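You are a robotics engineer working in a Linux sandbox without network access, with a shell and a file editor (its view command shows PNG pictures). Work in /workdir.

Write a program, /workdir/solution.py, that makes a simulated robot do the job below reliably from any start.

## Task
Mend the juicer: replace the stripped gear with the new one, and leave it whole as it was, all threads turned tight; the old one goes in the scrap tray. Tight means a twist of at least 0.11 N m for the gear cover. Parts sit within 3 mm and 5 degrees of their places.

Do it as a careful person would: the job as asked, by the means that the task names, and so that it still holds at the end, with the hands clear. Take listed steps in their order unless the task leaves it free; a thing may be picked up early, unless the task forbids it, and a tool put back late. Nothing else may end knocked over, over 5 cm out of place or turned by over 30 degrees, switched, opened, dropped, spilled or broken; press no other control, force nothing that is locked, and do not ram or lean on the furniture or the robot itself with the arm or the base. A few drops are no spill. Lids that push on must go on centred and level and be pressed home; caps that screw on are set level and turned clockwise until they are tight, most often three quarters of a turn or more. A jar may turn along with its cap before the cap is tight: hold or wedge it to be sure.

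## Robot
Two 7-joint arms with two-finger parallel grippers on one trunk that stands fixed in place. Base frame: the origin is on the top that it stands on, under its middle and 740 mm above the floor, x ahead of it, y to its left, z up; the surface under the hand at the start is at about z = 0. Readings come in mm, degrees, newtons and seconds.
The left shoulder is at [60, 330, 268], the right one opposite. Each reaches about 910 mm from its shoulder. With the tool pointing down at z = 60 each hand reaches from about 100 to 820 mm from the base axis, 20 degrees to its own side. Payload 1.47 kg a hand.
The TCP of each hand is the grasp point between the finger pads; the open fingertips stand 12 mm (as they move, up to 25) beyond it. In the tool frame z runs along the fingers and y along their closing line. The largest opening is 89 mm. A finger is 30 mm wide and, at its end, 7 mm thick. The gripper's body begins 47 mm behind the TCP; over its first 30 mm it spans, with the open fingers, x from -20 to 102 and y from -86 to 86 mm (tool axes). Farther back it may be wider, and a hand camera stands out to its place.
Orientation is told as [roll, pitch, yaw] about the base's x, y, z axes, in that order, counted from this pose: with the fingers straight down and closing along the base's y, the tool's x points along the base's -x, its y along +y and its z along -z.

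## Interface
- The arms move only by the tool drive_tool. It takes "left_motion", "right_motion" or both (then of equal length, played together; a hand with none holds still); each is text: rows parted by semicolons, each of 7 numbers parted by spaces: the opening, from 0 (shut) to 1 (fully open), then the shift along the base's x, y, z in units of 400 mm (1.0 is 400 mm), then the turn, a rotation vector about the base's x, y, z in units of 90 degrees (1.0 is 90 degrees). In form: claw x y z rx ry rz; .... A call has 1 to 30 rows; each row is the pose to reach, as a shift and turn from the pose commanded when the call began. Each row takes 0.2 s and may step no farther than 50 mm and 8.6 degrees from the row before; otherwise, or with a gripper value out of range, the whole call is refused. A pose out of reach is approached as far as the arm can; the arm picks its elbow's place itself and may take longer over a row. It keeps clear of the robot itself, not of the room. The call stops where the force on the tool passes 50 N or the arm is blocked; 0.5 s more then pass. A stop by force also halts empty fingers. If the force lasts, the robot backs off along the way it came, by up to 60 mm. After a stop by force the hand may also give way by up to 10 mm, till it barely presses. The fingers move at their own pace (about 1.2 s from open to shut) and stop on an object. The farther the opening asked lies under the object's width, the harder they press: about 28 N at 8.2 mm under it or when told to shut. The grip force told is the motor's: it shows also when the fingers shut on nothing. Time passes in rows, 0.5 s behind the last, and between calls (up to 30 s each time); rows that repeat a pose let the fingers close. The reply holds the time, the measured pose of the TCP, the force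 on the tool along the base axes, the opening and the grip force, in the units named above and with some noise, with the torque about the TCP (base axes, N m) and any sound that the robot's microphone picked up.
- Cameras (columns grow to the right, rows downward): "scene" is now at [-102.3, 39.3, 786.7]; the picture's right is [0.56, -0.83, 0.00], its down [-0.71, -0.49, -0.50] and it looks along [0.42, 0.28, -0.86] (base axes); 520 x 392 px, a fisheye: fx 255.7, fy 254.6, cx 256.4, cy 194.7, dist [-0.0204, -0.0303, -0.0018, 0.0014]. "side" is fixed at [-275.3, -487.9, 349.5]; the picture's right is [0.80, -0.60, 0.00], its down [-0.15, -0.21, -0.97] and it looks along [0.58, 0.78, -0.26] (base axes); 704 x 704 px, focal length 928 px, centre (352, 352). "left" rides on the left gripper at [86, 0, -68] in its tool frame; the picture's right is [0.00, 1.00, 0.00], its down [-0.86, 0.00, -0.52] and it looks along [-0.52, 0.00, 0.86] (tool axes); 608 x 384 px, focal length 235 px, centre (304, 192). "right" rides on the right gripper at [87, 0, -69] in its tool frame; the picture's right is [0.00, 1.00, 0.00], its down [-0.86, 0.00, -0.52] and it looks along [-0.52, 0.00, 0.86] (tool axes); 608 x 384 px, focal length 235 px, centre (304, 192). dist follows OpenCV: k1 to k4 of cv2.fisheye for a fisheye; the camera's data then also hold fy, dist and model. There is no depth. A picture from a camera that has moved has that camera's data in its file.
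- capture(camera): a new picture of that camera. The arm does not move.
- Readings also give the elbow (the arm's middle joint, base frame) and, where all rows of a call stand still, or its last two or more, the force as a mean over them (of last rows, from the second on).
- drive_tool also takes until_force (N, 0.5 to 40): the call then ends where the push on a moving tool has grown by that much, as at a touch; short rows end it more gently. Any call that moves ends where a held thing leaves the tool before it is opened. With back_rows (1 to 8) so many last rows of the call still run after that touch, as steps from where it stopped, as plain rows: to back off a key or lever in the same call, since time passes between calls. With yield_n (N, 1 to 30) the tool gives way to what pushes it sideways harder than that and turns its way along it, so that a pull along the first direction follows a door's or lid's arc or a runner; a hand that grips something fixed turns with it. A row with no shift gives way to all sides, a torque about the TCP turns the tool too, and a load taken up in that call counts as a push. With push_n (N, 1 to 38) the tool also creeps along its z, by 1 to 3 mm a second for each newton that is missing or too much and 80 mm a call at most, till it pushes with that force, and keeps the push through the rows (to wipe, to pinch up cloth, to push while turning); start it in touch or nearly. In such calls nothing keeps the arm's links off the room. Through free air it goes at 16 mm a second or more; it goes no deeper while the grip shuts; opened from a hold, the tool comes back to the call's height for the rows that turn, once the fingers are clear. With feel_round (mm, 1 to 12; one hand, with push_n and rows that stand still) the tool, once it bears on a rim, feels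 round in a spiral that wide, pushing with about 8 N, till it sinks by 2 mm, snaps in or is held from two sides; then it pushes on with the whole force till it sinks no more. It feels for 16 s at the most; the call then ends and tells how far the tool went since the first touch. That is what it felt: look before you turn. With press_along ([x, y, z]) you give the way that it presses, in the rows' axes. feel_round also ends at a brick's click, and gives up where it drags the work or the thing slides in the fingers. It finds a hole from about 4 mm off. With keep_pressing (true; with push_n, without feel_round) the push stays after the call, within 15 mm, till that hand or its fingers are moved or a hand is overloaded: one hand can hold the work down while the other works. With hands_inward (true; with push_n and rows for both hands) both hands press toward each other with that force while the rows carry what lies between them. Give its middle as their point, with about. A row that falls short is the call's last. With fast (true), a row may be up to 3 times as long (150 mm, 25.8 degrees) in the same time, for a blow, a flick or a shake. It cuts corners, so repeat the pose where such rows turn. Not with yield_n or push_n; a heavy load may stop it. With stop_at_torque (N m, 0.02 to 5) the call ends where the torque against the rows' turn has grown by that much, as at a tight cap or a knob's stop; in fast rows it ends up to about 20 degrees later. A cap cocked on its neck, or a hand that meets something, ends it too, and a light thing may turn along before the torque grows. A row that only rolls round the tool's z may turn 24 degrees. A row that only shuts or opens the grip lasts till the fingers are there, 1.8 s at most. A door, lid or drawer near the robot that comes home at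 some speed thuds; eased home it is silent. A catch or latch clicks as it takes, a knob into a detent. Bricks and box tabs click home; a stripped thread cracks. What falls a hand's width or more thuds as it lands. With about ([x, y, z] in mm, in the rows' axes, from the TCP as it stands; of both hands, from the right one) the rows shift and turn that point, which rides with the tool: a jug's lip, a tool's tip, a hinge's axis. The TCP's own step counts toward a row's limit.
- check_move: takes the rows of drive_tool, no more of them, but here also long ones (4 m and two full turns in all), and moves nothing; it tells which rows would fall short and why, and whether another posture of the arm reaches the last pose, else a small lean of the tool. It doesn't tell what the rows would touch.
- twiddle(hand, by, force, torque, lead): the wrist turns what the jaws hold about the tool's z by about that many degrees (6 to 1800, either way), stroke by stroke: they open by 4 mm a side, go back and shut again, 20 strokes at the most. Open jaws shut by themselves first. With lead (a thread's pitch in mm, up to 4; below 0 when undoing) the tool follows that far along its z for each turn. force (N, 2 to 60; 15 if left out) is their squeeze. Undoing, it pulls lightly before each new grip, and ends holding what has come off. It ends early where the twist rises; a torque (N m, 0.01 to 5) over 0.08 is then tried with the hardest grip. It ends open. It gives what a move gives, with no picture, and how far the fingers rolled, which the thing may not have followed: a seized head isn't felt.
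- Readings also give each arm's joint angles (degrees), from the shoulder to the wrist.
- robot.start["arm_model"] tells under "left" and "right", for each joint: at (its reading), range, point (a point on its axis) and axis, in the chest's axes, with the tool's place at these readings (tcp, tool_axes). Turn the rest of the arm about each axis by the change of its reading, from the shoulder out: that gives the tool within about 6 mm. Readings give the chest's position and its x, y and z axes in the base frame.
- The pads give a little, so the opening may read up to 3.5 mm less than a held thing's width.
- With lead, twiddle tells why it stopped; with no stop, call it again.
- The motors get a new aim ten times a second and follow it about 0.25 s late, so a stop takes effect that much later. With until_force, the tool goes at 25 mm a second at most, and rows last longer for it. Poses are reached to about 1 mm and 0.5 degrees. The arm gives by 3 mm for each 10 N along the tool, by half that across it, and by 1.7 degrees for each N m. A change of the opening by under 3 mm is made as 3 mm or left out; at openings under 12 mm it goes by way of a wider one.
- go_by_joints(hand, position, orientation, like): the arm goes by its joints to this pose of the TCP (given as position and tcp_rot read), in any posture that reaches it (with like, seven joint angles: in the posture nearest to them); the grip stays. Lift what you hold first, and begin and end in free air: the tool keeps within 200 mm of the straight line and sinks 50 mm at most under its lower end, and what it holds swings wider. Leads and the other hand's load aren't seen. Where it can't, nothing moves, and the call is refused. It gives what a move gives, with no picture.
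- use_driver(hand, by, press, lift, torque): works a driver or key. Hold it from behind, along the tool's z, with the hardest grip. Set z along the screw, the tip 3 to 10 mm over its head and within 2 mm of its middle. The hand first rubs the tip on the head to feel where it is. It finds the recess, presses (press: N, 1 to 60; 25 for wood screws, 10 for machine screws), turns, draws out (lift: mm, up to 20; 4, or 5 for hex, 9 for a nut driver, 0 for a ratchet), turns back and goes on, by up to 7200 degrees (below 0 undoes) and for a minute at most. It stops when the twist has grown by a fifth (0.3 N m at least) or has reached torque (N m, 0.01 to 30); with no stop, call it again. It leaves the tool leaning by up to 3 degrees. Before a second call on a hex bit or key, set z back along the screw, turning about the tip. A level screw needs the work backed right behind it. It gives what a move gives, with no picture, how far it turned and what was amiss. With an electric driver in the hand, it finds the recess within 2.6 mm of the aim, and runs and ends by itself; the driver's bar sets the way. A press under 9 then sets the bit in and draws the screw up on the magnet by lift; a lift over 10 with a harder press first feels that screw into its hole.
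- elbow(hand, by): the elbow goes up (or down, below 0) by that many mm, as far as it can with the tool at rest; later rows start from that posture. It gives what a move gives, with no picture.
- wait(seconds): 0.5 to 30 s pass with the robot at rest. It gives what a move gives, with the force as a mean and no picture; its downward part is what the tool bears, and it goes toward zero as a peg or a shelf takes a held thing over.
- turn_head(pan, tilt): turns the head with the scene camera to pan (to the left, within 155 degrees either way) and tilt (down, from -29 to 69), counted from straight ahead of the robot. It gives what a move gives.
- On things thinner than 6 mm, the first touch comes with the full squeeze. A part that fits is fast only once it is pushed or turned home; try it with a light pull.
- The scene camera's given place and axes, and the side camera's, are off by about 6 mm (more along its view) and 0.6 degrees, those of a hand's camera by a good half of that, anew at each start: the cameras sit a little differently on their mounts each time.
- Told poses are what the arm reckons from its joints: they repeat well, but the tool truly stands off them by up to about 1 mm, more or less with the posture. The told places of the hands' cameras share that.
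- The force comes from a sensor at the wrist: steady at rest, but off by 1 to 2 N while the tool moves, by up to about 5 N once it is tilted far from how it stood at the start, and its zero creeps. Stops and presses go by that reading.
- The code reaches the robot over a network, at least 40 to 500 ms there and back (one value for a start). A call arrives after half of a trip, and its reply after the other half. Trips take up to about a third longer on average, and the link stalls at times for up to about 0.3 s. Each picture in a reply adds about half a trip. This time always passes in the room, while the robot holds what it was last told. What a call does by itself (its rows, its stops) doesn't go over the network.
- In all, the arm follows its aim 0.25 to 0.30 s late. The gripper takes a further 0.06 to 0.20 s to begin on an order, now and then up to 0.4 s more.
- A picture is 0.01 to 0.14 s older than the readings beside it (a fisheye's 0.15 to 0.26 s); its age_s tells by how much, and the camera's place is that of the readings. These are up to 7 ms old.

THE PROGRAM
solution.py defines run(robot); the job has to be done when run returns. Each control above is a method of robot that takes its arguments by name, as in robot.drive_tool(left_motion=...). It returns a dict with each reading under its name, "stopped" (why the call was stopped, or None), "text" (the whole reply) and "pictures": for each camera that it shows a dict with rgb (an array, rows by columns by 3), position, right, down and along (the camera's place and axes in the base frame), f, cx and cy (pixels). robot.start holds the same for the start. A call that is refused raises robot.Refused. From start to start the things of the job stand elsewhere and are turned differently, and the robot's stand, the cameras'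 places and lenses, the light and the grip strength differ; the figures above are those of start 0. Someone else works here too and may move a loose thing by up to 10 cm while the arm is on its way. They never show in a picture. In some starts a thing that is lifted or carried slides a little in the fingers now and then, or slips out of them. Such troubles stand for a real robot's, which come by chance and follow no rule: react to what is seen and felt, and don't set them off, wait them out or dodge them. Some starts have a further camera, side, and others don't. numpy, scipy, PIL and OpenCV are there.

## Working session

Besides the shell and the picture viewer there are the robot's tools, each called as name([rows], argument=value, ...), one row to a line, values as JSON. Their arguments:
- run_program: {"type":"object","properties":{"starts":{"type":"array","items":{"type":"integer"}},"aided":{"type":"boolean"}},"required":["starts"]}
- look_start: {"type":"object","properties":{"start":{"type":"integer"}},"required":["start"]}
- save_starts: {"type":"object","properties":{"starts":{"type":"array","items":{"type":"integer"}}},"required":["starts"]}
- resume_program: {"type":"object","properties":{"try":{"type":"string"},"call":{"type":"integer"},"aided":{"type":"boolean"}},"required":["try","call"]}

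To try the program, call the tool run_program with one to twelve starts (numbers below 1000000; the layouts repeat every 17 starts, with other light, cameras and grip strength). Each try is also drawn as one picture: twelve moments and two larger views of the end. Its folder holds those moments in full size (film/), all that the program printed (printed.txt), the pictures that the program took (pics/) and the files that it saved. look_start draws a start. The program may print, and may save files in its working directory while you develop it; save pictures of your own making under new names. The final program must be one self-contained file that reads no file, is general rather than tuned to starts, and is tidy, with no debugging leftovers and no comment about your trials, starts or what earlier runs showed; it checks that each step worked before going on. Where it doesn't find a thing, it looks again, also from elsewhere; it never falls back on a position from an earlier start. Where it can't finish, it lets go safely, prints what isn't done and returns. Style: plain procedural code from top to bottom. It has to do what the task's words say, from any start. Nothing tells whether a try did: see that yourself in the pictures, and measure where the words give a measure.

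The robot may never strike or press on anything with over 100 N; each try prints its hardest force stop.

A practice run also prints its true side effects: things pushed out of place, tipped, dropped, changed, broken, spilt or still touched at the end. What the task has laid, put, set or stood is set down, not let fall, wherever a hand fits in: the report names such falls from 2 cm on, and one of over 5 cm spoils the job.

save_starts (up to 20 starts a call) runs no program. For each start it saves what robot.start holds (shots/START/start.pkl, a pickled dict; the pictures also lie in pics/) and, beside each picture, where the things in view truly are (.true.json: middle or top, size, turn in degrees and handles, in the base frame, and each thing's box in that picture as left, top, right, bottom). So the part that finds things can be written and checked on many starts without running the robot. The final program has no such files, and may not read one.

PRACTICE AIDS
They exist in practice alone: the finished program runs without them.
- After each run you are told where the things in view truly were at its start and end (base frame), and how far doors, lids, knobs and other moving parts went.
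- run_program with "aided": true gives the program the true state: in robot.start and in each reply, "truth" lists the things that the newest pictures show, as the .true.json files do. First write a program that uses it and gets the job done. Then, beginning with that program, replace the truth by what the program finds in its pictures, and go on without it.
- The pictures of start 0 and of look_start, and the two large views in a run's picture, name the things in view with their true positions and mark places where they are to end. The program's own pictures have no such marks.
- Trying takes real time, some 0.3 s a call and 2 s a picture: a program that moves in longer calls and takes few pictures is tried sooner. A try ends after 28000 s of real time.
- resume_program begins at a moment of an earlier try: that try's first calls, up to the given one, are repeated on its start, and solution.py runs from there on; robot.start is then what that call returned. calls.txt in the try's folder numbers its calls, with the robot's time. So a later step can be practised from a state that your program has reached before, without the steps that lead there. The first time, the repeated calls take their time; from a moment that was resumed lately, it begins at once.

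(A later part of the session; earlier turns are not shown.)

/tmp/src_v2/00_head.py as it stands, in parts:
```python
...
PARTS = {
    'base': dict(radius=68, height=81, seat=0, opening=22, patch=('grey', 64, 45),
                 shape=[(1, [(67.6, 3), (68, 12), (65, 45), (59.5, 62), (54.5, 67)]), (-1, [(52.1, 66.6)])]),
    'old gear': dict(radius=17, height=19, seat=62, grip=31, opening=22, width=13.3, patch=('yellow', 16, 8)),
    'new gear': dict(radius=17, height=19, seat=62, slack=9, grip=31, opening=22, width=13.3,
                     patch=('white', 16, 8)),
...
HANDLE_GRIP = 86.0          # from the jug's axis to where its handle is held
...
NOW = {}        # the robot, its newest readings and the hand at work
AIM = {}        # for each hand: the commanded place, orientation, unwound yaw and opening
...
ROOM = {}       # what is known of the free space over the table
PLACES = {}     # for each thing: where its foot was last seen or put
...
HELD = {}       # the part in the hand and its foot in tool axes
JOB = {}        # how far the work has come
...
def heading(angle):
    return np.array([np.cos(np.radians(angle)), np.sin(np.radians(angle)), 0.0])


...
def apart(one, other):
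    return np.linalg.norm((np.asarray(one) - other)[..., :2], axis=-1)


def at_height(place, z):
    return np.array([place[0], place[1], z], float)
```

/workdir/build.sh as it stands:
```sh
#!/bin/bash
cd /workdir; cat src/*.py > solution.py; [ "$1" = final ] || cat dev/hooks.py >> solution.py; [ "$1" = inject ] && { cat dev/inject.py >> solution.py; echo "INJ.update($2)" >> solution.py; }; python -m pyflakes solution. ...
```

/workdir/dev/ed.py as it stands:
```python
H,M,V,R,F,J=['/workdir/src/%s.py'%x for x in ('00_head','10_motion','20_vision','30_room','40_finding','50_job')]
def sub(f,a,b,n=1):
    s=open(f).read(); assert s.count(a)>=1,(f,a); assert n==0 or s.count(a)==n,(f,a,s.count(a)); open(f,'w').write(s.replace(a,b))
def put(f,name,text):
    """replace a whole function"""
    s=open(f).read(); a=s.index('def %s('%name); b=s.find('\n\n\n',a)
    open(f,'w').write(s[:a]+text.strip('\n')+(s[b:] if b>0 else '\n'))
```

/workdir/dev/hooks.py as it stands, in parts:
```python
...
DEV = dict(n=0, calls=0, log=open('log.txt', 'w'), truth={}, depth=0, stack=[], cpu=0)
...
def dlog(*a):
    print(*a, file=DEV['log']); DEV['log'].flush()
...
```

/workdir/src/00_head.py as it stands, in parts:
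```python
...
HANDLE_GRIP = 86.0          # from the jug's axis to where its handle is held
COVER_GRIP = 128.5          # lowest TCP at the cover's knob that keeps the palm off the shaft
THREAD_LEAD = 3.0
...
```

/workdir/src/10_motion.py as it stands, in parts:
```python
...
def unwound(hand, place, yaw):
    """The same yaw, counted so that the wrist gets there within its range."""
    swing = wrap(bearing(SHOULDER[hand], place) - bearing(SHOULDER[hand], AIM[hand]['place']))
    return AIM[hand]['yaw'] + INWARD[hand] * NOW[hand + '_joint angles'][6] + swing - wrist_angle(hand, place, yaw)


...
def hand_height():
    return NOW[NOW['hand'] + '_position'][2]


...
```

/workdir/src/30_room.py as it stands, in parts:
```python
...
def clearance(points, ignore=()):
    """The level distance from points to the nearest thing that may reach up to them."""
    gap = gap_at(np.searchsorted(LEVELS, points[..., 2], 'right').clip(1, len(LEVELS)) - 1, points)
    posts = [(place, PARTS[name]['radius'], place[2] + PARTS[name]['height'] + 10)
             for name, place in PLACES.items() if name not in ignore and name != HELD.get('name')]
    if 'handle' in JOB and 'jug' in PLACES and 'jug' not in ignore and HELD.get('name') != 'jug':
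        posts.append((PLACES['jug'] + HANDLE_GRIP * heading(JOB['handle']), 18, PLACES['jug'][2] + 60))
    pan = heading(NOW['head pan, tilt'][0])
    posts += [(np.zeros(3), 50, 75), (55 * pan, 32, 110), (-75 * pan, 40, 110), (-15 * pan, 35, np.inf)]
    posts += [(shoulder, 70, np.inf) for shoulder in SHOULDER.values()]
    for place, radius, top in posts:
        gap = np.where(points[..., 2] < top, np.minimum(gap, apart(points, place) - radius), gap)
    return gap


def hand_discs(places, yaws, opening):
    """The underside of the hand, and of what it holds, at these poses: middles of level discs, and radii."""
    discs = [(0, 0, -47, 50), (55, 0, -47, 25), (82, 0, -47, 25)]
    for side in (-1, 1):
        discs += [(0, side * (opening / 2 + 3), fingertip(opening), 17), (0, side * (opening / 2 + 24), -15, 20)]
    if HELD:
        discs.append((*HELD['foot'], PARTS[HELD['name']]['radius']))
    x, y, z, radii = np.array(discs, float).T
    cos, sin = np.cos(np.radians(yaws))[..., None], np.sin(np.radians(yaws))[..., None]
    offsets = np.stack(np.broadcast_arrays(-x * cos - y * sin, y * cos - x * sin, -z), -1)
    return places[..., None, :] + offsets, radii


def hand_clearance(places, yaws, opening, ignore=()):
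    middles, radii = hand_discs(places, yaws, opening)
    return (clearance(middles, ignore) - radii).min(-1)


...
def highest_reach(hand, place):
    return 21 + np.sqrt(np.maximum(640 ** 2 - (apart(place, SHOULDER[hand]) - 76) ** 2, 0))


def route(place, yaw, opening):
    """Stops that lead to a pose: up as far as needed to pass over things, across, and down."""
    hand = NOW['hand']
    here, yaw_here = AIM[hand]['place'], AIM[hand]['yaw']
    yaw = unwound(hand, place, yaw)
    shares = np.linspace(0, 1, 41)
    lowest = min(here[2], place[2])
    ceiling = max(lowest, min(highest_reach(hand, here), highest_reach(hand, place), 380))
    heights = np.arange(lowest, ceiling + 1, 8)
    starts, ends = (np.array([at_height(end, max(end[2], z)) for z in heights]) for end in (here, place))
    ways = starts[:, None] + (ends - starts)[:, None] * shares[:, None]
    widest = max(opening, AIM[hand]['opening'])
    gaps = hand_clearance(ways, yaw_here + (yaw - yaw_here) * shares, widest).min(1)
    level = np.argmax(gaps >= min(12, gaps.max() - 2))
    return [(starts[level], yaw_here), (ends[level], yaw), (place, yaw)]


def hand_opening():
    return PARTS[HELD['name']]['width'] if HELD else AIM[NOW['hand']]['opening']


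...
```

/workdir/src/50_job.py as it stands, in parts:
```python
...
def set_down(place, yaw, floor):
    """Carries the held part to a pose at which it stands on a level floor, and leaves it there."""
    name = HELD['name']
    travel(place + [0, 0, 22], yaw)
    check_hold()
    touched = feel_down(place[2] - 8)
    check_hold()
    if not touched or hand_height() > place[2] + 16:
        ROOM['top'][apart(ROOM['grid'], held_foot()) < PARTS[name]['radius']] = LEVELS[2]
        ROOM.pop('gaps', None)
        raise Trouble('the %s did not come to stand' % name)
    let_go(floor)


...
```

run_program(starts=[34,35,37,38,39,40,42,43,44,45,47,48], aided=true)

```text
start 34: the program ran to its end; ended at 261 s after 228 calls; force stops 0; side effects: none; picture: runs/025_start34/film.png
truly, at the start (base frame, mm): juicer base middle [311.0, 192.0, 40.0], turned -115.0 degrees; new gear middle [165.0, 159.0, 10.0], turned -47.0 degrees; juice jug middle [306.0, 182.0, 115.0], turned -115.0 degrees; strainer middle [311.0, 192.0, 147.0], turned -115.0 degrees; juicing cone middle [311.0, 192.0, 165.0], turned -115.0 degrees; gear cover middle [311.0, 192.0, 87.0], turned -115.0 degrees; press scrap top [185.0, -50.0, 4.0], turned -90.0 degrees; juicer leaflet middle [464.0, 534.0, 133.0], turned -85.0 degrees; scrap tray middle [185.0, -50.0, 13.0], turned -90.0 degrees
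truly, at the end (base frame, mm): juicer base middle [311.0, 192.0, 40.0], turned -115.0 degrees; new gear middle [165.0, 159.0, 10.0], turned -47.0 degrees; drive gear middle [311.0, 192.0, 122.0], turned -115.0 degrees; juice jug middle [326.0, 72.0, 59.0], turned -121.0 degrees; strainer middle [485.0, 80.0, 14.0], turned 161.0 degrees; juicing cone middle [407.0, -62.0, 26.0], turned -129.0 degrees; gear cover middle [311.0, 192.0, 87.0], turned -115.0 degrees; press scrap top [185.0, -50.0, 4.0], turned -90.0 degrees; scrap tray middle [185.0, -50.0, 13.0], turned -90.0 degrees; ring gear middle [220.0, -200.0, 29.0], turned -90.0 degrees; planet carrier middle [265.0, -260.0, 23.0], turned -90.0 degrees
DROP jug h182 r139 -> tilt 0 z0 r207 d71 #44
#54 !! recover jug/check_part jug/examine jug the jug is not where it was
#71 !! recover jug/check_part jug/examine jug the jug is not where it was
#85 !! recover jug/check_part jug/examine jug the jug is not where it was
#99 !! recover jug/check_part jug/examine jug the jug is not where it was
#120 !! recover jug/find_again jug/search jug 0 the jug is nowhere to be seen
#130 !! recover jug/check_part jug/examine jug the jug is not where it was
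#148 !! recover jug/check_part jug/examine jug the jug is not where it was
#162 !! recover jug/check_part jug/examine jug the jug is not where it was
Not done: the jug is not where it was
end 227 calls 91 pics 400 s real; cpu 28

start 35: the program ran to its end; ended at 284 s after 228 calls; force stops 0; side effects: none; picture: runs/025_start35/film.png
truly, at the start (base frame, mm): juicer base middle [284.0, 180.0, 40.0], turned -60.0 degrees; new gear middle [43.0, 108.0, 10.0], turned 102.0 degrees; juice jug middle [289.0, 171.0, 115.0], turned -60.0 degrees; strainer middle [284.0, 180.0, 147.0], turned -60.0 degrees; juicing cone middle [284.0, 180.0, 165.0], turned -60.0 degrees; gear cover middle [284.0, 180.0, 87.0], turned -60.0 degrees; press scrap top [185.0, -50.0, 4.0], turned -90.0 degrees; juicer leaflet middle [546.0, 422.0, 133.0], turned -90.0 degrees; scrap tray middle [185.0, -50.0, 13.0], turned -90.0 degrees; ring gear middle [220.0, -200.0, 29.0], turned -90.0 degrees
truly, at the end (base frame, mm): juicer base middle [284.0, 180.0, 40.0], turned -60.0 degrees; new gear middle [43.0, 108.0, 10.0], turned 102.0 degrees; drive gear middle [284.0, 180.0, 122.0], turned -60.0 degrees; juice jug middle [423.0, 111.0, 55.0], turned -147.0 degrees; strainer middle [604.0, 234.0, 17.0], turned 85.0 degrees; juicing cone middle [140.0, 175.0, 26.0], turned -60.0 degrees; gear cover middle [284.0, 180.0, 87.0], turned -60.0 degrees; press scrap top [185.0, -50.0, 4.0], turned -90.0 degrees; ring gear middle [220.0, -200.0, 29.0], turned -90.0 degrees; wear plate middle [175.0, -260.0, 23.0], turned -90.0 degrees; planet carrier middle [265.0, -260.0, 23.0], turned -90.0 degrees; nylon planet gear middle [170.0, -330.0, 19.0], turned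 -90.0 degrees; gear board middle [220.0, -290.0, 12.0], turned 0.0 degrees; nylon planet gear middle [220.0, -330.0, 19.0], turned -90.0 degrees; steel planet gear middle [170.0, -380.0, 19.0], turned -90.0 degrees; scrap tray middle [185.0, -50.0, 13.0], turned -90.0 degrees
DROP jug h186 r119 -> tilt 0 z3 r325 d260 #44
#54 !! recover jug/check_part jug/examine jug the jug is not where it was
#71 !! recover jug/check_part jug/examine jug the jug is not where it was
#85 !! recover jug/check_part jug/examine jug the jug is not where it was
#99 !! recover jug/check_part jug/examine jug the jug is not where it was
#120 !! recover jug/find_again jug/search jug 0 the jug is nowhere to be seen
#138 !! recover jug/check_part jug/examine jug the jug is not where it was
#152 !! recover jug/check_part jug/examine jug the jug is not where it was
#162 !! recover jug/check_part jug/examine jug the jug is not where it was
Not done: the jug is not where it was
end 227 calls 91 pics 416 s real; cpu 30

start 37: the program ran to its end; ended at 376 s after 277 calls; force stops 0; side effects: none; picture: runs/025_start37/film.png
truly, at the start (base frame, mm): juicer base middle [241.0, 227.0, 40.0], turned -93.0 degrees; new gear middle [142.0, 119.0, 10.0], turned -168.0 degrees; juice jug middle [240.0, 216.0, 115.0], turned -93.0 degrees; strainer middle [241.0, 227.0, 147.0], turned -93.0 degrees; juicing cone middle [241.0, 227.0, 165.0], turned -93.0 degrees; gear cover middle [241.0, 227.0, 87.0], turned -93.0 degrees; press scrap top [185.0, -50.0, 4.0], turned -90.0 degrees; juicer leaflet middle [482.0, 534.0, 133.0], turned -87.0 degrees; scrap tray middle [185.0, -50.0, 13.0], turned -90.0 degrees
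truly, at the end (base frame, mm): juicer base middle [241.0, 227.0, 40.0], turned -93.0 degrees; new gear middle [142.0, 118.0, 10.0], turned -168.0 degrees; drive gear middle [188.0, 140.0, 17.0], turned 136.0 degrees; juice jug middle [329.0, 49.0, 26.0], turned -107.0 degrees; strainer middle [332.0, 59.0, 58.0], turned -105.0 degrees; juicing cone middle [365.0, 211.0, 26.0], turned -141.0 degrees; gear cover middle [470.0, 160.0, 25.0], turned 113.0 degrees; stripped gear middle [239.0, 193.0, 72.0], turned -93.0 degrees; press scrap top [185.0, -50.0, 4.0], turned -90.0 degrees; scrap tray middle [185.0, -50.0, 13.0], turned -90.0 degrees; ring gear middle [220.0, -200.0, 29.0], turned -90.0 degrees
DROP cone h174 r156 -> tilt 0 z0 r125 d31 #29
DROP jug h54 r179 -> tilt 0 z44 r191 d32 #49
DROP drive gear h86 r180 -> tilt 102 z-24 r102 d132 #116
#125 !! recover drive gear/check_part drive gear/examine drive gear the drive gear is not where it was
#135 !! recover drive gear/check_part drive gear/examine drive gear the drive gear is not where it was
#152 !! recover drive gear/check_part drive gear/examine drive gear the drive gear is not where it was
#166 !! recover drive gear/check_part drive gear/examine drive gear the drive gear is not where it was
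#187 !! recover drive gear/find_again drive gear/search drive gear 0 the drive gear is nowhere to be seen
#205 !! recover drive gear/check_part drive gear/examine drive gear the drive gear is not where it was
Not done: the drive gear is not where it was
end 274 calls 92 pics 562 s real; cpu 32

start 38: the program ran to its end; ended at 491 s after 332 calls; force stops 0; side effects: none; picture: runs/025_start38/film.png
truly, at the start (base frame, mm): juicer base middle [311.0, 186.0, 40.0], turned -97.0 degrees; new gear middle [144.0, 164.0, 10.0], turned -107.0 degrees; juice jug middle [310.0, 176.0, 115.0], turned -97.0 degrees; strainer middle [311.0, 186.0, 147.0], turned -97.0 degrees; juicing cone middle [311.0, 186.0, 165.0], turned -97.0 degrees; gear cover middle [311.0, 186.0, 87.0], turned -97.0 degrees; press scrap top [185.0, -50.0, 4.0], turned -90.0 degrees; juicer leaflet middle [422.0, 544.0, 133.0], turned -85.0 degrees; scrap tray middle [185.0, -50.0, 13.0], turned -90.0 degrees; ring gear middle [220.0, -200.0, 29.0], turned -90.0 degrees
truly, at the end (base frame, mm): juicer base middle [311.0, 186.0, 40.0], turned -97.0 degrees; new gear middle [144.0, 164.0, 10.0], turned -107.0 degrees; drive gear middle [142.0, 35.0, 17.0], turned -54.0 degrees; juice jug middle [483.0, 99.0, 26.0], turned -104.0 degrees; strainer middle [486.0, 109.0, 58.0], turned -97.0 degrees; juicing cone middle [366.0, 26.0, 26.0], turned -97.0 degrees; gear cover middle [306.0, -70.0, 25.0], turned 109.0 degrees; press scrap top [185.0, -50.0, 4.0], turned -90.0 degrees; scrap tray middle [185.0, -50.0, 13.0], turned -90.0 degrees; ring gear middle [220.0, -200.0, 29.0], turned -90.0 degrees; wear plate middle [175.0, -260.0, 23.0], turned -90.0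 degrees; planet carrier middle [265.0, -260.0, 23.0], turned -90.0 degrees; gear board middle [220.0, -290.0, 12.0], turned 0.0 degrees; nylon planet gear middle [170.0, -330.0, 19.0], turned -90.0 degrees; nylon planet gear middle [220.0, -330.0, 19.0], turned -90.0 degrees
DROP jug h120 r179 -> tilt 0 z44 r191 d37 #44
DROP cover h143 r284 -> tilt 0 z0 r257 d51 #97
DROP drive gear h46 r143 -> tilt 102 z-28 r227 d94 #117
#130 !! recover drive gear/check_part drive gear/examine drive gear the drive gear is not where it was
#151 !! recover drive gear/find_again drive gear/search drive gear 0 the drive gear is nowhere to be seen
#177 !! recover drive gear/check_part drive gear/examine drive gear the drive gear is not where it was
#186 !! recover drive gear/check_part drive gear/examine drive gear the drive gear is not where it was
#207 !! recover drive gear/find_again drive gear/search drive gear 0 the drive gear is nowhere to be seen
#233 !! recover drive gear/check_part drive gear/examine drive gear the drive gear is not where it was
Not done: the drive gear is not where it was
end 329 calls 120 pics 636 s real; cpu 37

start 39: the program ran to its end; ended at 394 s after 316 calls; force stops 1, the hardest at 50 N; side effects: none; picture: runs/025_start39/film.png
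truly, at the start (base frame, mm): juicer base middle [335.0, -194.0, 40.0], turned 77.0 degrees; new gear middle [284.0, -51.0, 10.0], turned 12.0 degrees; juice jug middle [338.0, -184.0, 115.0], turned 77.0 degrees; strainer middle [335.0, -194.0, 147.0], turned 77.0 degrees; juicing cone middle [335.0, -194.0, 165.0], turned 77.0 degrees; gear cover middle [335.0, -194.0, 87.0], turned 77.0 degrees; press scrap top [148.0, -77.0, 4.0], turned -136.0 degrees; juicer leaflet middle [246.0, -584.0, 133.0], turned 124.0 degrees; scrap tray middle [148.0, -77.0, 13.0], turned -136.0 degrees
truly, at the end (base frame, mm): juicer base middle [335.0, -194.0, 40.0], turned 77.0 degrees; new gear middle [343.0, -161.0, 72.0], turned 13.0 degrees; drive gear middle [188.0, -347.0, 17.0], turned 132.0 degrees; juice jug middle [484.0, -48.0, 26.0], turned 74.0 degrees; strainer middle [480.0, -58.0, 58.0], turned 75.0 degrees; juicing cone middle [198.0, -212.0, 26.0], turned 69.0 degrees; gear cover middle [380.0, 70.0, 25.0], turned -79.0 degrees; stripped gear middle [155.0, -74.0, 14.0], turned 85.0 degrees; press scrap top [148.0, -77.0, 4.0], turned -136.0 degrees; juicer leaflet middle [239.0, -586.0, 133.0], turned 126.0 degrees; scrap tray middle [148.0, -77.0, 13.0], turned -136.0 degrees
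DROP cone h114 r151 -> tilt 0 z0 r138 d13 #29
DROP jug h53 r178 -> tilt 0 z44 r200 d24 #49
DROP old gear h132 r178 -> tilt 0 z0 r100 d80 #124
DROP old gear h26 r220 -> tilt 0 z4 r216 d6 #146
DROP drive gear h96 r58 -> tilt 102 z-26 r212 d155 #186
#204 !! recover drive gear/check_part drive gear/examine drive gear the hand cannot get there
#214 !! recover drive gear/check_part drive gear/examine drive gear the hand was stopped on its way: out of reach
#224 !! recover drive gear/check_part drive gear/examine drive gear the drive gear is not where it was
#238 !! recover drive gear/check_part drive gear/examine drive gear the drive gear is not where it was
Not done: the drive gear is not where it was
end 311 calls 78 pics 609 s real; cpu 27

start 40: the program ran to its end; ended at 255 s after 230 calls; force stops 0; side effects: none; picture: runs/025_start40/film.png
truly, at the start (base frame, mm): juicer base middle [310.0, -61.0, 40.0], turned 74.0 degrees; new gear middle [332.0, -243.0, 10.0], turned 148.0 degrees; juice jug middle [313.0, -51.0, 115.0], turned 74.0 degrees; strainer middle [310.0, -61.0, 147.0], turned 74.0 degrees; juicing cone middle [310.0, -61.0, 165.0], turned 74.0 degrees; gear cover middle [310.0, -61.0, 87.0], turned 74.0 degrees; press scrap top [165.0, 46.0, 4.0], turned -142.0 degrees; scrap tray middle [165.0, 46.0, 13.0], turned -142.0 degrees
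truly, at the end (base frame, mm): juicer base middle [310.0, -61.0, 40.0], turned 74.0 degrees; new gear middle [332.0, -243.0, 10.0], turned 148.0 degrees; juice jug middle [313.0, -51.0, 115.0], turned 74.0 degrees; strainer middle [310.0, -61.0, 147.0], turned 74.0 degrees; juicing cone middle [204.0, -150.0, 21.0], turned 164.0 degrees; gear cover middle [310.0, -61.0, 87.0], turned 74.0 degrees; press scrap top [165.0, 46.0, 4.0], turned -142.0 degrees; scrap tray middle [165.0, 46.0, 13.0], turned -142.0 degrees; ring gear middle [-14.0, 127.0, 29.0], turned 135.0 degrees
DROP cone h174 r145 -> tilt 127 z-24 r138 d6 #29
#53 !! recover cone/check_part cone/examine cone the cone is not where it was
#62 !! recover cone/check_part cone/examine cone the cone is not where it was
#71 !! recover cone/check_part cone/examine cone the cone is not where it was
#95 !! recover cone/check_part cone/examine cone the cone is not where it was
#104 !! recover cone/check_part cone/examine cone the cone is not where it was
#123 !! recover cone/check_part cone/examine cone the cone is not where it was
#132 !! recover cone/check_part cone/examine cone the cone is not where it was
#141 !! recover cone/check_part cone/examine cone the cone is not where it was
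Not done: the cone is not where it was
end 229 calls 81 pics 378 s real; cpu 31

start 42: the program ran to its end; ended at 329 s after 237 calls; force stops 0; side effects: none; picture: runs/025_start42/film.png
truly, at the start (base frame, mm): juicer base middle [244.0, 287.0, 40.0], turned -67.0 degrees; new gear middle [261.0, 21.0, 10.0], turned 69.0 degrees; juice jug middle [248.0, 277.0, 115.0], turned -67.0 degrees; strainer middle [244.0, 287.0, 147.0], turned -67.0 degrees; juicing cone middle [244.0, 287.0, 165.0], turned -67.0 degrees; gear cover middle [244.0, 287.0, 87.0], turned -67.0 degrees; press scrap top [157.0, 24.0, 4.0], turned -81.0 degrees; juicer leaflet middle [543.0, 430.0, 133.0], turned -105.0 degrees; scrap tray middle [157.0, 24.0, 13.0], turned -81.0 degrees; ring gear middle [220.0, -200.0, 29.0], turned -90.0 degrees
truly, at the end (base frame, mm): juicer base middle [244.0, 287.0, 40.0], turned -67.0 degrees; new gear middle [261.0, 21.0, 10.0], turned 69.0 degrees; drive gear middle [576.0, 108.0, 17.0], turned -9.0 degrees; juice jug middle [497.0, -48.0, 26.0], turned -84.0 degrees; strainer middle [498.0, -39.0, 60.0], turned -84.0 degrees; juicing cone middle [367.0, 174.0, 26.0], turned -66.0 degrees; gear cover middle [365.0, -80.0, 25.0], turned 136.0 degrees; stripped gear middle [257.0, 256.0, 72.0], turned -67.0 degrees; press scrap top [157.0, 24.0, 4.0], turned -81.0 degrees; juicer leaflet middle [543.0, 430.0, 133.0], turned -105.0 degrees
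DROP cone h23 r188 -> tilt 0 z0 r188 d1 #29
DROP jug h144 r305 -> tilt 6 z38 r287 d19 #49
DROP drive gear h22 r143 -> tilt 0 z0 r148 d5 #115
#119 !! recover drive gear/free_the_hand/put_aside/set_down the drive gear did not come to stand
#123 !! recover drive gear/free_the_hand/put_aside/set_down the drive gear did not come to stand
#127 !! recover drive gear/free_the_hand/put_aside/set_down the drive gear did not come to stand
#131 !! recover drive gear/free_the_hand/put_aside/set_down the drive gear did not come to stand
#145 !! recover drive gear/check_part drive gear/examine drive gear the drive gear is not where it was
#165 !! recover drive gear/find_again drive gear/search drive gear 0 the drive gear is nowhere to be seen
Not done: the drive gear is not where it was
end 234 calls 67 pics 497 s real; cpu 27

start 43: the program ran to its end; ended at 380 s after 221 calls; force stops 0; side effects: none; picture: runs/025_start43/film.png
truly, at the start (base frame, mm): juicer base middle [279.0, 275.0, 40.0], turned -154.0 degrees; new gear middle [165.0, 118.0, 10.0], turned -96.0 degrees; juice jug middle [270.0, 271.0, 115.0], turned -154.0 degrees; strainer middle [279.0, 275.0, 147.0], turned -154.0 degrees; juicing cone middle [279.0, 275.0, 165.0], turned -154.0 degrees; gear cover middle [279.0, 275.0, 87.0], turned -154.0 degrees; press scrap top [143.0, -11.0, 4.0], turned -10.0 degrees; drill leaflet middle [539.0, -520.0, 133.0], turned -90.0 degrees; nylon planet gear middle [270.0, -330.0, 19.0], turned -90.0 degrees; juicer leaflet middle [526.0, 362.0, 133.0], turned -89.0 degrees; steel planet gear middle [270.0, -380.0, 19.0], turned -90.0 degrees; planet carrier middle [265.0, -260.0, 23.0], turned -90.0 degrees; gear board middle [220.0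, -290.0, 12.0], turned 0.0 degrees; ring gear middle [220.0, -200.0, 29.0], turned -90.0 degrees; wear plate middle [175.0, -260.0, 23.0], turned -90.0 degrees; nylon planet gear middle [170.0, -330.0, 19.0], turned -90.0 degrees
truly, at the end (base frame, mm): juicer base middle [279.0, 275.0, 40.0], turned -154.0 degrees; new gear middle [165.0, 118.0, 10.0], turned -96.0 degrees; drive gear middle [279.0, 275.0, 122.0], turned -154.0 degrees; juice jug middle [264.0, 60.0, 42.0], turned 161.0 degrees; strainer middle [279.0, -1.0, 14.0], turned 172.0 degrees; juicing cone middle [366.0, 145.0, 26.0], turned -154.0 degrees; gear cover middle [279.0, 275.0, 87.0], turned -154.0 degrees; press scrap top [143.0, -11.0, 4.0], turned -10.0 degrees; ring gear middle [220.0, -200.0, 29.0], turned -90.0 degrees; scrap tray middle [143.0, -11.0, 13.0], turned -10.0 degrees; planet carrier middle [265.0, -260.0, 23.0], turned -90.0 degrees; wear plate middle [175.0, -260.0, 23.0], turned -90.0 degrees; gear board middle [220.0, -290.0, 12.0], turned 0.0 degrees; nylon planet gear middle [270.0, -330.0, 19.0], turned -90.0 degrees; nylon planet gear middle [220.0, -330.0, 19.0], turned -90.0 degrees; nylon planet gear middle [170.0, -330.0, 19.0], turned -90.0 degrees
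DROP jug h183 r141 -> tilt 180 z0 r276 d143 #46
#59 !! recover jug/check_part jug/examine jug the jug is not where it was
#73 !! recover jug/check_part jug/examine jug the jug is not where it was
#83 !! recover jug/check_part jug/examine jug the jug is not where it was
#97 !! recover jug/check_part jug/examine jug the jug is not where it was
#119 !! recover jug/check_part jug/examine jug the jug is not where it was
#140 !! recover jug/find_again jug/search jug 0 the jug is nowhere to be seen
#150 !! recover jug/check_part jug/examine jug the jug is not where it was
#160 !! recover jug/check_part jug/examine jug the jug is not where it was
Not done: the jug is not where it was
end 220 calls 86 pics 475 s real; cpu 31

start 44: the program ran to its end; ended at 309 s after 244 calls; force stops 0; side effects: none; picture: runs/025_start44/film.png
truly, at the start (base frame, mm): juicer base middle [170.0, 182.0, 40.0], turned -86.0 degrees; new gear middle [241.0, -51.0, 10.0], turned 81.0 degrees; juice jug middle [171.0, 171.0, 115.0], turned -86.0 degrees; strainer middle [170.0, 182.0, 147.0], turned -86.0 degrees; juicing cone middle [170.0, 182.0, 165.0], turned -86.0 degrees; gear cover middle [170.0, 182.0, 87.0], turned -86.0 degrees; press scrap top [235.0, -200.0, 4.0], turned -90.0 degrees; juicer leaflet middle [489.0, 417.0, 133.0], turned -99.0 degrees; scrap tray middle [235.0, -200.0, 13.0], turned -90.0 degrees
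truly, at the end (base frame, mm): juicer base middle [170.0, 182.0, 40.0], turned -86.0 degrees; new gear middle [241.0, -51.0, 10.0], turned 81.0 degrees; drive gear middle [170.0, 182.0, 122.0], turned -86.0 degrees; juice jug middle [276.0, 83.0, 26.0], turned -108.0 degrees; strainer middle [307.0, -197.0, 31.0], turned -149.0 degrees; juicing cone middle [466.0, -54.0, 21.0], turned -149.0 degrees; gear cover middle [170.0, 182.0, 87.0], turned -85.0 degrees; press scrap top [234.0, -200.0, 4.0], turned -90.0 degrees; nylon planet gear middle [270.0, -480.0, 19.0], turned -90.0 degrees; wear plate middle [225.0, -410.0, 23.0], turned -90.0 degrees; nylon planet gear middle [220.0, -480.0, 19.0], turned -90.0 degrees; planet carrier middle [315.0, -410.0, 23.0], turned -90.0 degrees; nylon planet gear middle [320.0, -480.0, 19.0], turned -90.0 degrees; steel planet gear middle [270.0, -530.0, 19.0], turned -90.0 degrees; gear board middle [270.0, -440.0, 12.0], turned 0.0 degrees; ring gear middle [270.0, -350.0, 29.0], turned -90.0 degrees
DROP cone h177 r147 -> tilt 127 z-22 r378 d254 #29
DROP jug h184 r176 -> tilt 18 z-9 r403 d314 #65
#75 !! recover jug/check_part jug/examine jug the jug is not where it was
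#91 !! recover jug/check_part jug/examine jug the jug is not where it was
#109 !! recover jug/check_part jug/examine jug the jug is not where it was
#130 !! recover jug/find_again jug/search jug 0 the jug is nowhere to be seen
#140 !! recover jug/check_part jug/examine jug the jug is not where it was
#159 !! recover jug/check_part jug/examine jug the jug is not where it was
#180 !! recover jug/find_again jug/search jug 0 the jug is nowhere to be seen
Not done: the jug is not where it was
end 242 calls 96 pics 454 s real; cpu 33

start 45: the program ran to its end; ended at 297 s after 236 calls; force stops 0; side effects: none; picture: runs/025_start45/film.png
truly, at the start (base frame, mm): juicer base middle [182.0, 25.0, 40.0], turned -90.0 degrees; new gear middle [186.0, -96.0, 10.0], turned -29.0 degrees; juice jug middle [182.0, 14.0, 115.0], turned -90.0 degrees; strainer middle [181.0, 25.0, 147.0], turned -90.0 degrees; juicing cone middle [181.0, 25.0, 165.0], turned -90.0 degrees; gear cover middle [182.0, 25.0, 87.0], turned -90.0 degrees; press scrap top [251.0, -274.0, 4.0], turned -152.0 degrees; juicer leaflet middle [463.0, 252.0, 133.0], turned -98.0 degrees; scrap tray middle [251.0, -274.0, 13.0], turned -152.0 degrees; ring gear middle [270.0, -450.0, 29.0], turned -90.0 degrees
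truly, at the end (base frame, mm): juicer base middle [181.0, 25.0, 40.0], turned -90.0 degrees; new gear middle [186.0, -96.0, 10.0], turned -29.0 degrees; drive gear middle [180.0, 25.0, 122.0], turned -85.0 degrees; juice jug middle [189.0, 17.0, 115.0], turned -54.0 degrees; strainer middle [189.0, 27.0, 174.0], turned -66.0 degrees; juicing cone middle [79.0, 130.0, 26.0], turned -90.0 degrees; gear cover middle [181.0, 25.0, 87.0], turned -88.0 degrees; press scrap top [251.0, -274.0, 4.0], turned -152.0 degrees; planet carrier middle [315.0, -510.0, 23.0], turned -90.0 degrees; nylon planet gear middle [320.0, -580.0, 19.0], turned -90.0 degrees; ring gear middle [270.0, -450.0, 29.0], turned -90.0 degrees; steel planet gear middle [320.0, -630.0, 19.0], turned -90.0 degrees; nylon planet gear middle [270.0, -580.0, 19.0], turned -90.0 degrees; gear board middle [270.0, -540.0, 12.0], turned 0.0 degrees; wear plate middle [225.0, -510.0, 23.0], turned -90.0 degrees; steel planet gear middle [270.0, -630.0, 19.0], turned -90.0 degrees
DROP cone h181 r88 -> tilt 0 z139 r1 d87 #29
DROP jug h187 r92 -> tilt 44 z107 r22 d76 #61
#70 !! recover jug/check_part jug/examine jug the jug is not where it was
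#80 !! recover jug/check_part jug/examine jug the jug is not where it was
#105 !! recover jug/check_part jug/examine jug the jug is not where it was
#126 !! recover jug/find_again jug/search jug 0 the jug is nowhere to be seen
#137 !! recover jug/check_part jug/examine jug the jug is not where it was
#158 !! recover jug/find_again jug/search jug 0 the jug is nowhere to be seen
#169 !! recover jug/check_part jug/examine jug the jug is not where it was
Not done: the jug is nowhere to be seen
end 234 calls 89 pics 450 s real; cpu 30

start 47: the program ran to its end; ended at 416 s after 303 calls; force stops 1, the hardest at 50 N; side effects: none; picture: runs/025_start47/film.png
truly, at the start (base frame, mm): juicer base middle [328.0, -125.0, 40.0], turned 90.0 degrees; new gear middle [139.0, -89.0, 10.0], turned 149.0 degrees; juice jug middle [328.0, -114.0, 115.0], turned 90.0 degrees; strainer middle [328.0, -125.0, 147.0], turned 90.0 degrees; juicing cone middle [328.0, -125.0, 165.0], turned 90.0 degrees; gear cover middle [328.0, -125.0, 87.0], turned 90.0 degrees; press scrap top [159.0, 52.0, 4.0], turned -144.0 degrees; juicer leaflet middle [314.0, -588.0, 133.0], turned 147.0 degrees; scrap tray middle [159.0, 52.0, 13.0], turned -144.0 degrees
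truly, at the end (base frame, mm): juicer base middle [328.0, -125.0, 40.0], turned 90.0 degrees; new gear middle [139.0, -89.0, 10.0], turned 149.0 degrees; drive gear middle [255.0, -299.0, 17.0], turned -177.0 degrees; juice jug middle [477.0, -54.0, 26.0], turned 125.0 degrees; strainer middle [482.0, -62.0, 58.0], turned 125.0 degrees; juicing cone middle [216.0, -215.0, 26.0], turned 90.0 degrees; gear cover middle [335.0, 55.0, 25.0], turned -65.0 degrees; stripped gear middle [328.0, -91.0, 72.0], turned 90.0 degrees; press scrap top [159.0, 52.0, 4.0], turned -144.0 degrees; juicer leaflet middle [314.0, -588.0, 133.0], turned 147.0 degrees; scrap tray middle [159.0, 52.0, 13.0], turned -144.0 degrees
DROP jug h50 r179 -> tilt 5 z40 r177 d24 #44
DROP drive gear h94 r140 -> tilt 102 z-28 r188 d52 #105
#123 !! recover drive gear/check_part drive gear/examine drive gear the hand cannot get there
#136 !! recover drive gear/check_part drive gear/examine drive gear the drive gear is not where it was
#147 !! recover drive gear/check_part drive gear/examine drive gear the hand was stopped on its way: out of reach
#172 !! recover drive gear/check_part drive gear/examine drive gear the drive gear is not where it was
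#192 !! recover drive gear/find_again drive gear/search drive gear 0 the drive gear is nowhere to be seen
#213 !! recover drive gear/check_part drive gear/examine drive gear the drive gear is not where it was
#224 !! recover drive gear/check_part drive gear/examine drive gear the hand was stopped on its way: out of reach
Not done: the drive gear is not where it was
end 301 calls 102 pics 623 s real; cpu 32

start 48: the program ran to its end; ended at 457 s after 366 calls; force stops 1, the hardest at 63 N; side effects: none; picture: runs/025_start48/film.png
truly, at the start (base frame, mm): juicer base middle [406.0, -53.0, 40.0], turned 138.0 degrees; new gear middle [135.0, 82.0, 10.0], turned 21.0 degrees; juice jug middle [398.0, -46.0, 115.0], turned 138.0 degrees; strainer middle [406.0, -53.0, 147.0], turned 138.0 degrees; juicing cone middle [406.0, -53.0, 165.0], turned 138.0 degrees; gear cover middle [406.0, -53.0, 87.0], turned 138.0 degrees; press scrap top [127.0, -57.0, 4.0], turned 132.0 degrees; juicer leaflet middle [369.0, -486.0, 133.0], turned 137.0 degrees; scrap tray middle [127.0, -57.0, 13.0], turned 132.0 degrees
truly, at the end (base frame, mm): juicer base middle [406.0, -53.0, 40.0], turned 138.0 degrees; new gear middle [135.0, 82.0, 10.0], turned 21.0 degrees; drive gear middle [217.0, -30.0, 17.0], turned 60.0 degrees; juice jug middle [282.0, 92.0, 26.0], turned 139.0 degrees; strainer middle [289.0, 84.0, 58.0], turned 140.0 degrees; juicing cone middle [268.0, 69.0, 84.0], turned 152.0 degrees; gear cover middle [276.0, -169.0, 25.0], turned -11.0 degrees; stripped gear middle [381.0, -31.0, 72.0], turned 138.0 degrees; press scrap top [127.0, -57.0, 4.0], turned 132.0 degrees; scrap tray middle [127.0, -57.0, 13.0], turned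 132.0 degrees; ring gear middle [-14.0, 127.0, 29.0], turned 135.0 degrees; wear plate middle [-25.0, 202.0, 23.0], turned 135.0 degrees; planet carrier middle [-88.0, 138.0, 23.0], turned 135.0 degrees
DROP cone h178 r117 -> tilt 44 z128 r27 d90 #34
#58 !! recover cone/check_part cone/examine cone the cone is not where it was
#76 !! recover cone/check_part cone/examine cone the hand was stopped on its way: stopped in row 13 (right ha
#86 !! recover cone/check_part cone/examine cone the cone is not where it was
#110 !! recover cone/check_part cone/examine cone the hand was stopped on its way: stopped in row 13 (right ha
#133 !! recover cone/check_part cone/examine cone the hand was stopped on its way: stopped in row 12 (right ha
#167 !! recover cone/check_part cone/examine cone the hand cannot get there
#179 !! recover cone/check_part cone/examine cone the hand was stopped on its way: stopped in row 7 (right han
DROP drive gear h206 r117 -> tilt 102 z-31 r191 d75 #302
Not done: the drive gear is not where it was
end 364 calls 109 pics 690 s real; cpu 34
```

```bash
cd /workdir && python - <<'E'
exec(open('dev/ed.py').read())
put(R,'route','''
def route(place, yaw, opening):
    """Stops that lead to a pose over the things between. A held part is carried no higher than need be."""
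    hand = NOW['hand']
    here, yaw_here = AIM[hand]['place'], AIM[hand]['yaw']
    yaw = unwound(hand, place, yaw)
    legs = int(np.clip(np.ceil(max(apart(here, place) / 32, abs(yaw - yaw_here) / 22)), 1, 10))
    line, yaws = np.linspace(here, place, 4 * legs + 1), np.linspace(yaw_here, yaw, 4 * legs + 1)
    lowest = min(here[2], place[2])
    heights = np.arange(lowest, max(lowest, min(highest_reach(hand, line).min(), 380)) + 1, 8)
    ways = np.array([line * [1, 1, 0] + [0, 0, z] for z in heights])
    gaps = hand_clearance(ways, yaws, max(opening, AIM[hand]['opening']))
    needed = heights[np.argmax(gaps >= np.minimum(gaps.max(0) - 2, 14), axis=0)]
    needed = ndimage.maximum_filter1d(needed, 9)[::4]
    if not HELD:
        needed = np.maximum(needed, line[::4, 2])
    needed = np.minimum(np.maximum.accumulate(needed), np.maximum.accumulate(needed[::-1])[::-1])
    needed[[0, -1]] = np.maximum(needed[[0, -1]], line[[0, -1], 2])
    return [(at_height(stop, z), turn) for stop, z, turn in zip(line[::4], needed, yaws[::4])] + [(place, yaw)]
''')
sub(R,"""        posts.append((PLACES['jug'] + HANDLE_GRIP * heading(JOB['handle']), 18, PLACES['jug'][2] + 60))""",
"""        posts += [(PLACES['jug'] + out * heading(JOB['handle']), 16, PLACES['jug'][2] + 60)
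                  for out in (HANDLE_GRIP, -SPOUT)]""")
sub(R,"""        discs.append((*HELD['foot'], PARTS[HELD['name']]['radius']))
""","""        discs.append((*HELD['foot'], PARTS[HELD['name']]['radius']))
    if HELD.get('name') == 'jug':
        discs.append((*HELD['foot'] + [np.sign(HELD['foot'][0]) * SPOUT, 0, -30], 16))
""")
sub(H,"COVER_GRIP =","SPOUT = 64.0                # from the jug's axis to the middle of its spout, opposite the handle\nCOVER_GRIP =")
sub(J,"""    if not touched or hand_height() > place[2] + 16:
        ROOM""","""    if not touched or hand_height() > place[2] + 16 and not HELD.get('hangs low'):
        HELD['hangs low'] = True
        ROOM""")
E
cat >> dev/hooks.py <<'E'
_choose = choose_pose
def choose_pose(options, over, opening, ignore=(), extra_cost=0.0):
    pose = _choose(options, over, opening, ignore, extra_cost)
    if pose is not None:
        dlog('   ' * DEV['depth'] + 'GAP %.0f %s' % (hand_clearance(pose[0], np.array(pose[1]), opening, ignore), DEV['stack'][-1][:22]))
    return pose
E
./build.sh
```

```text
1532 solution.py
```

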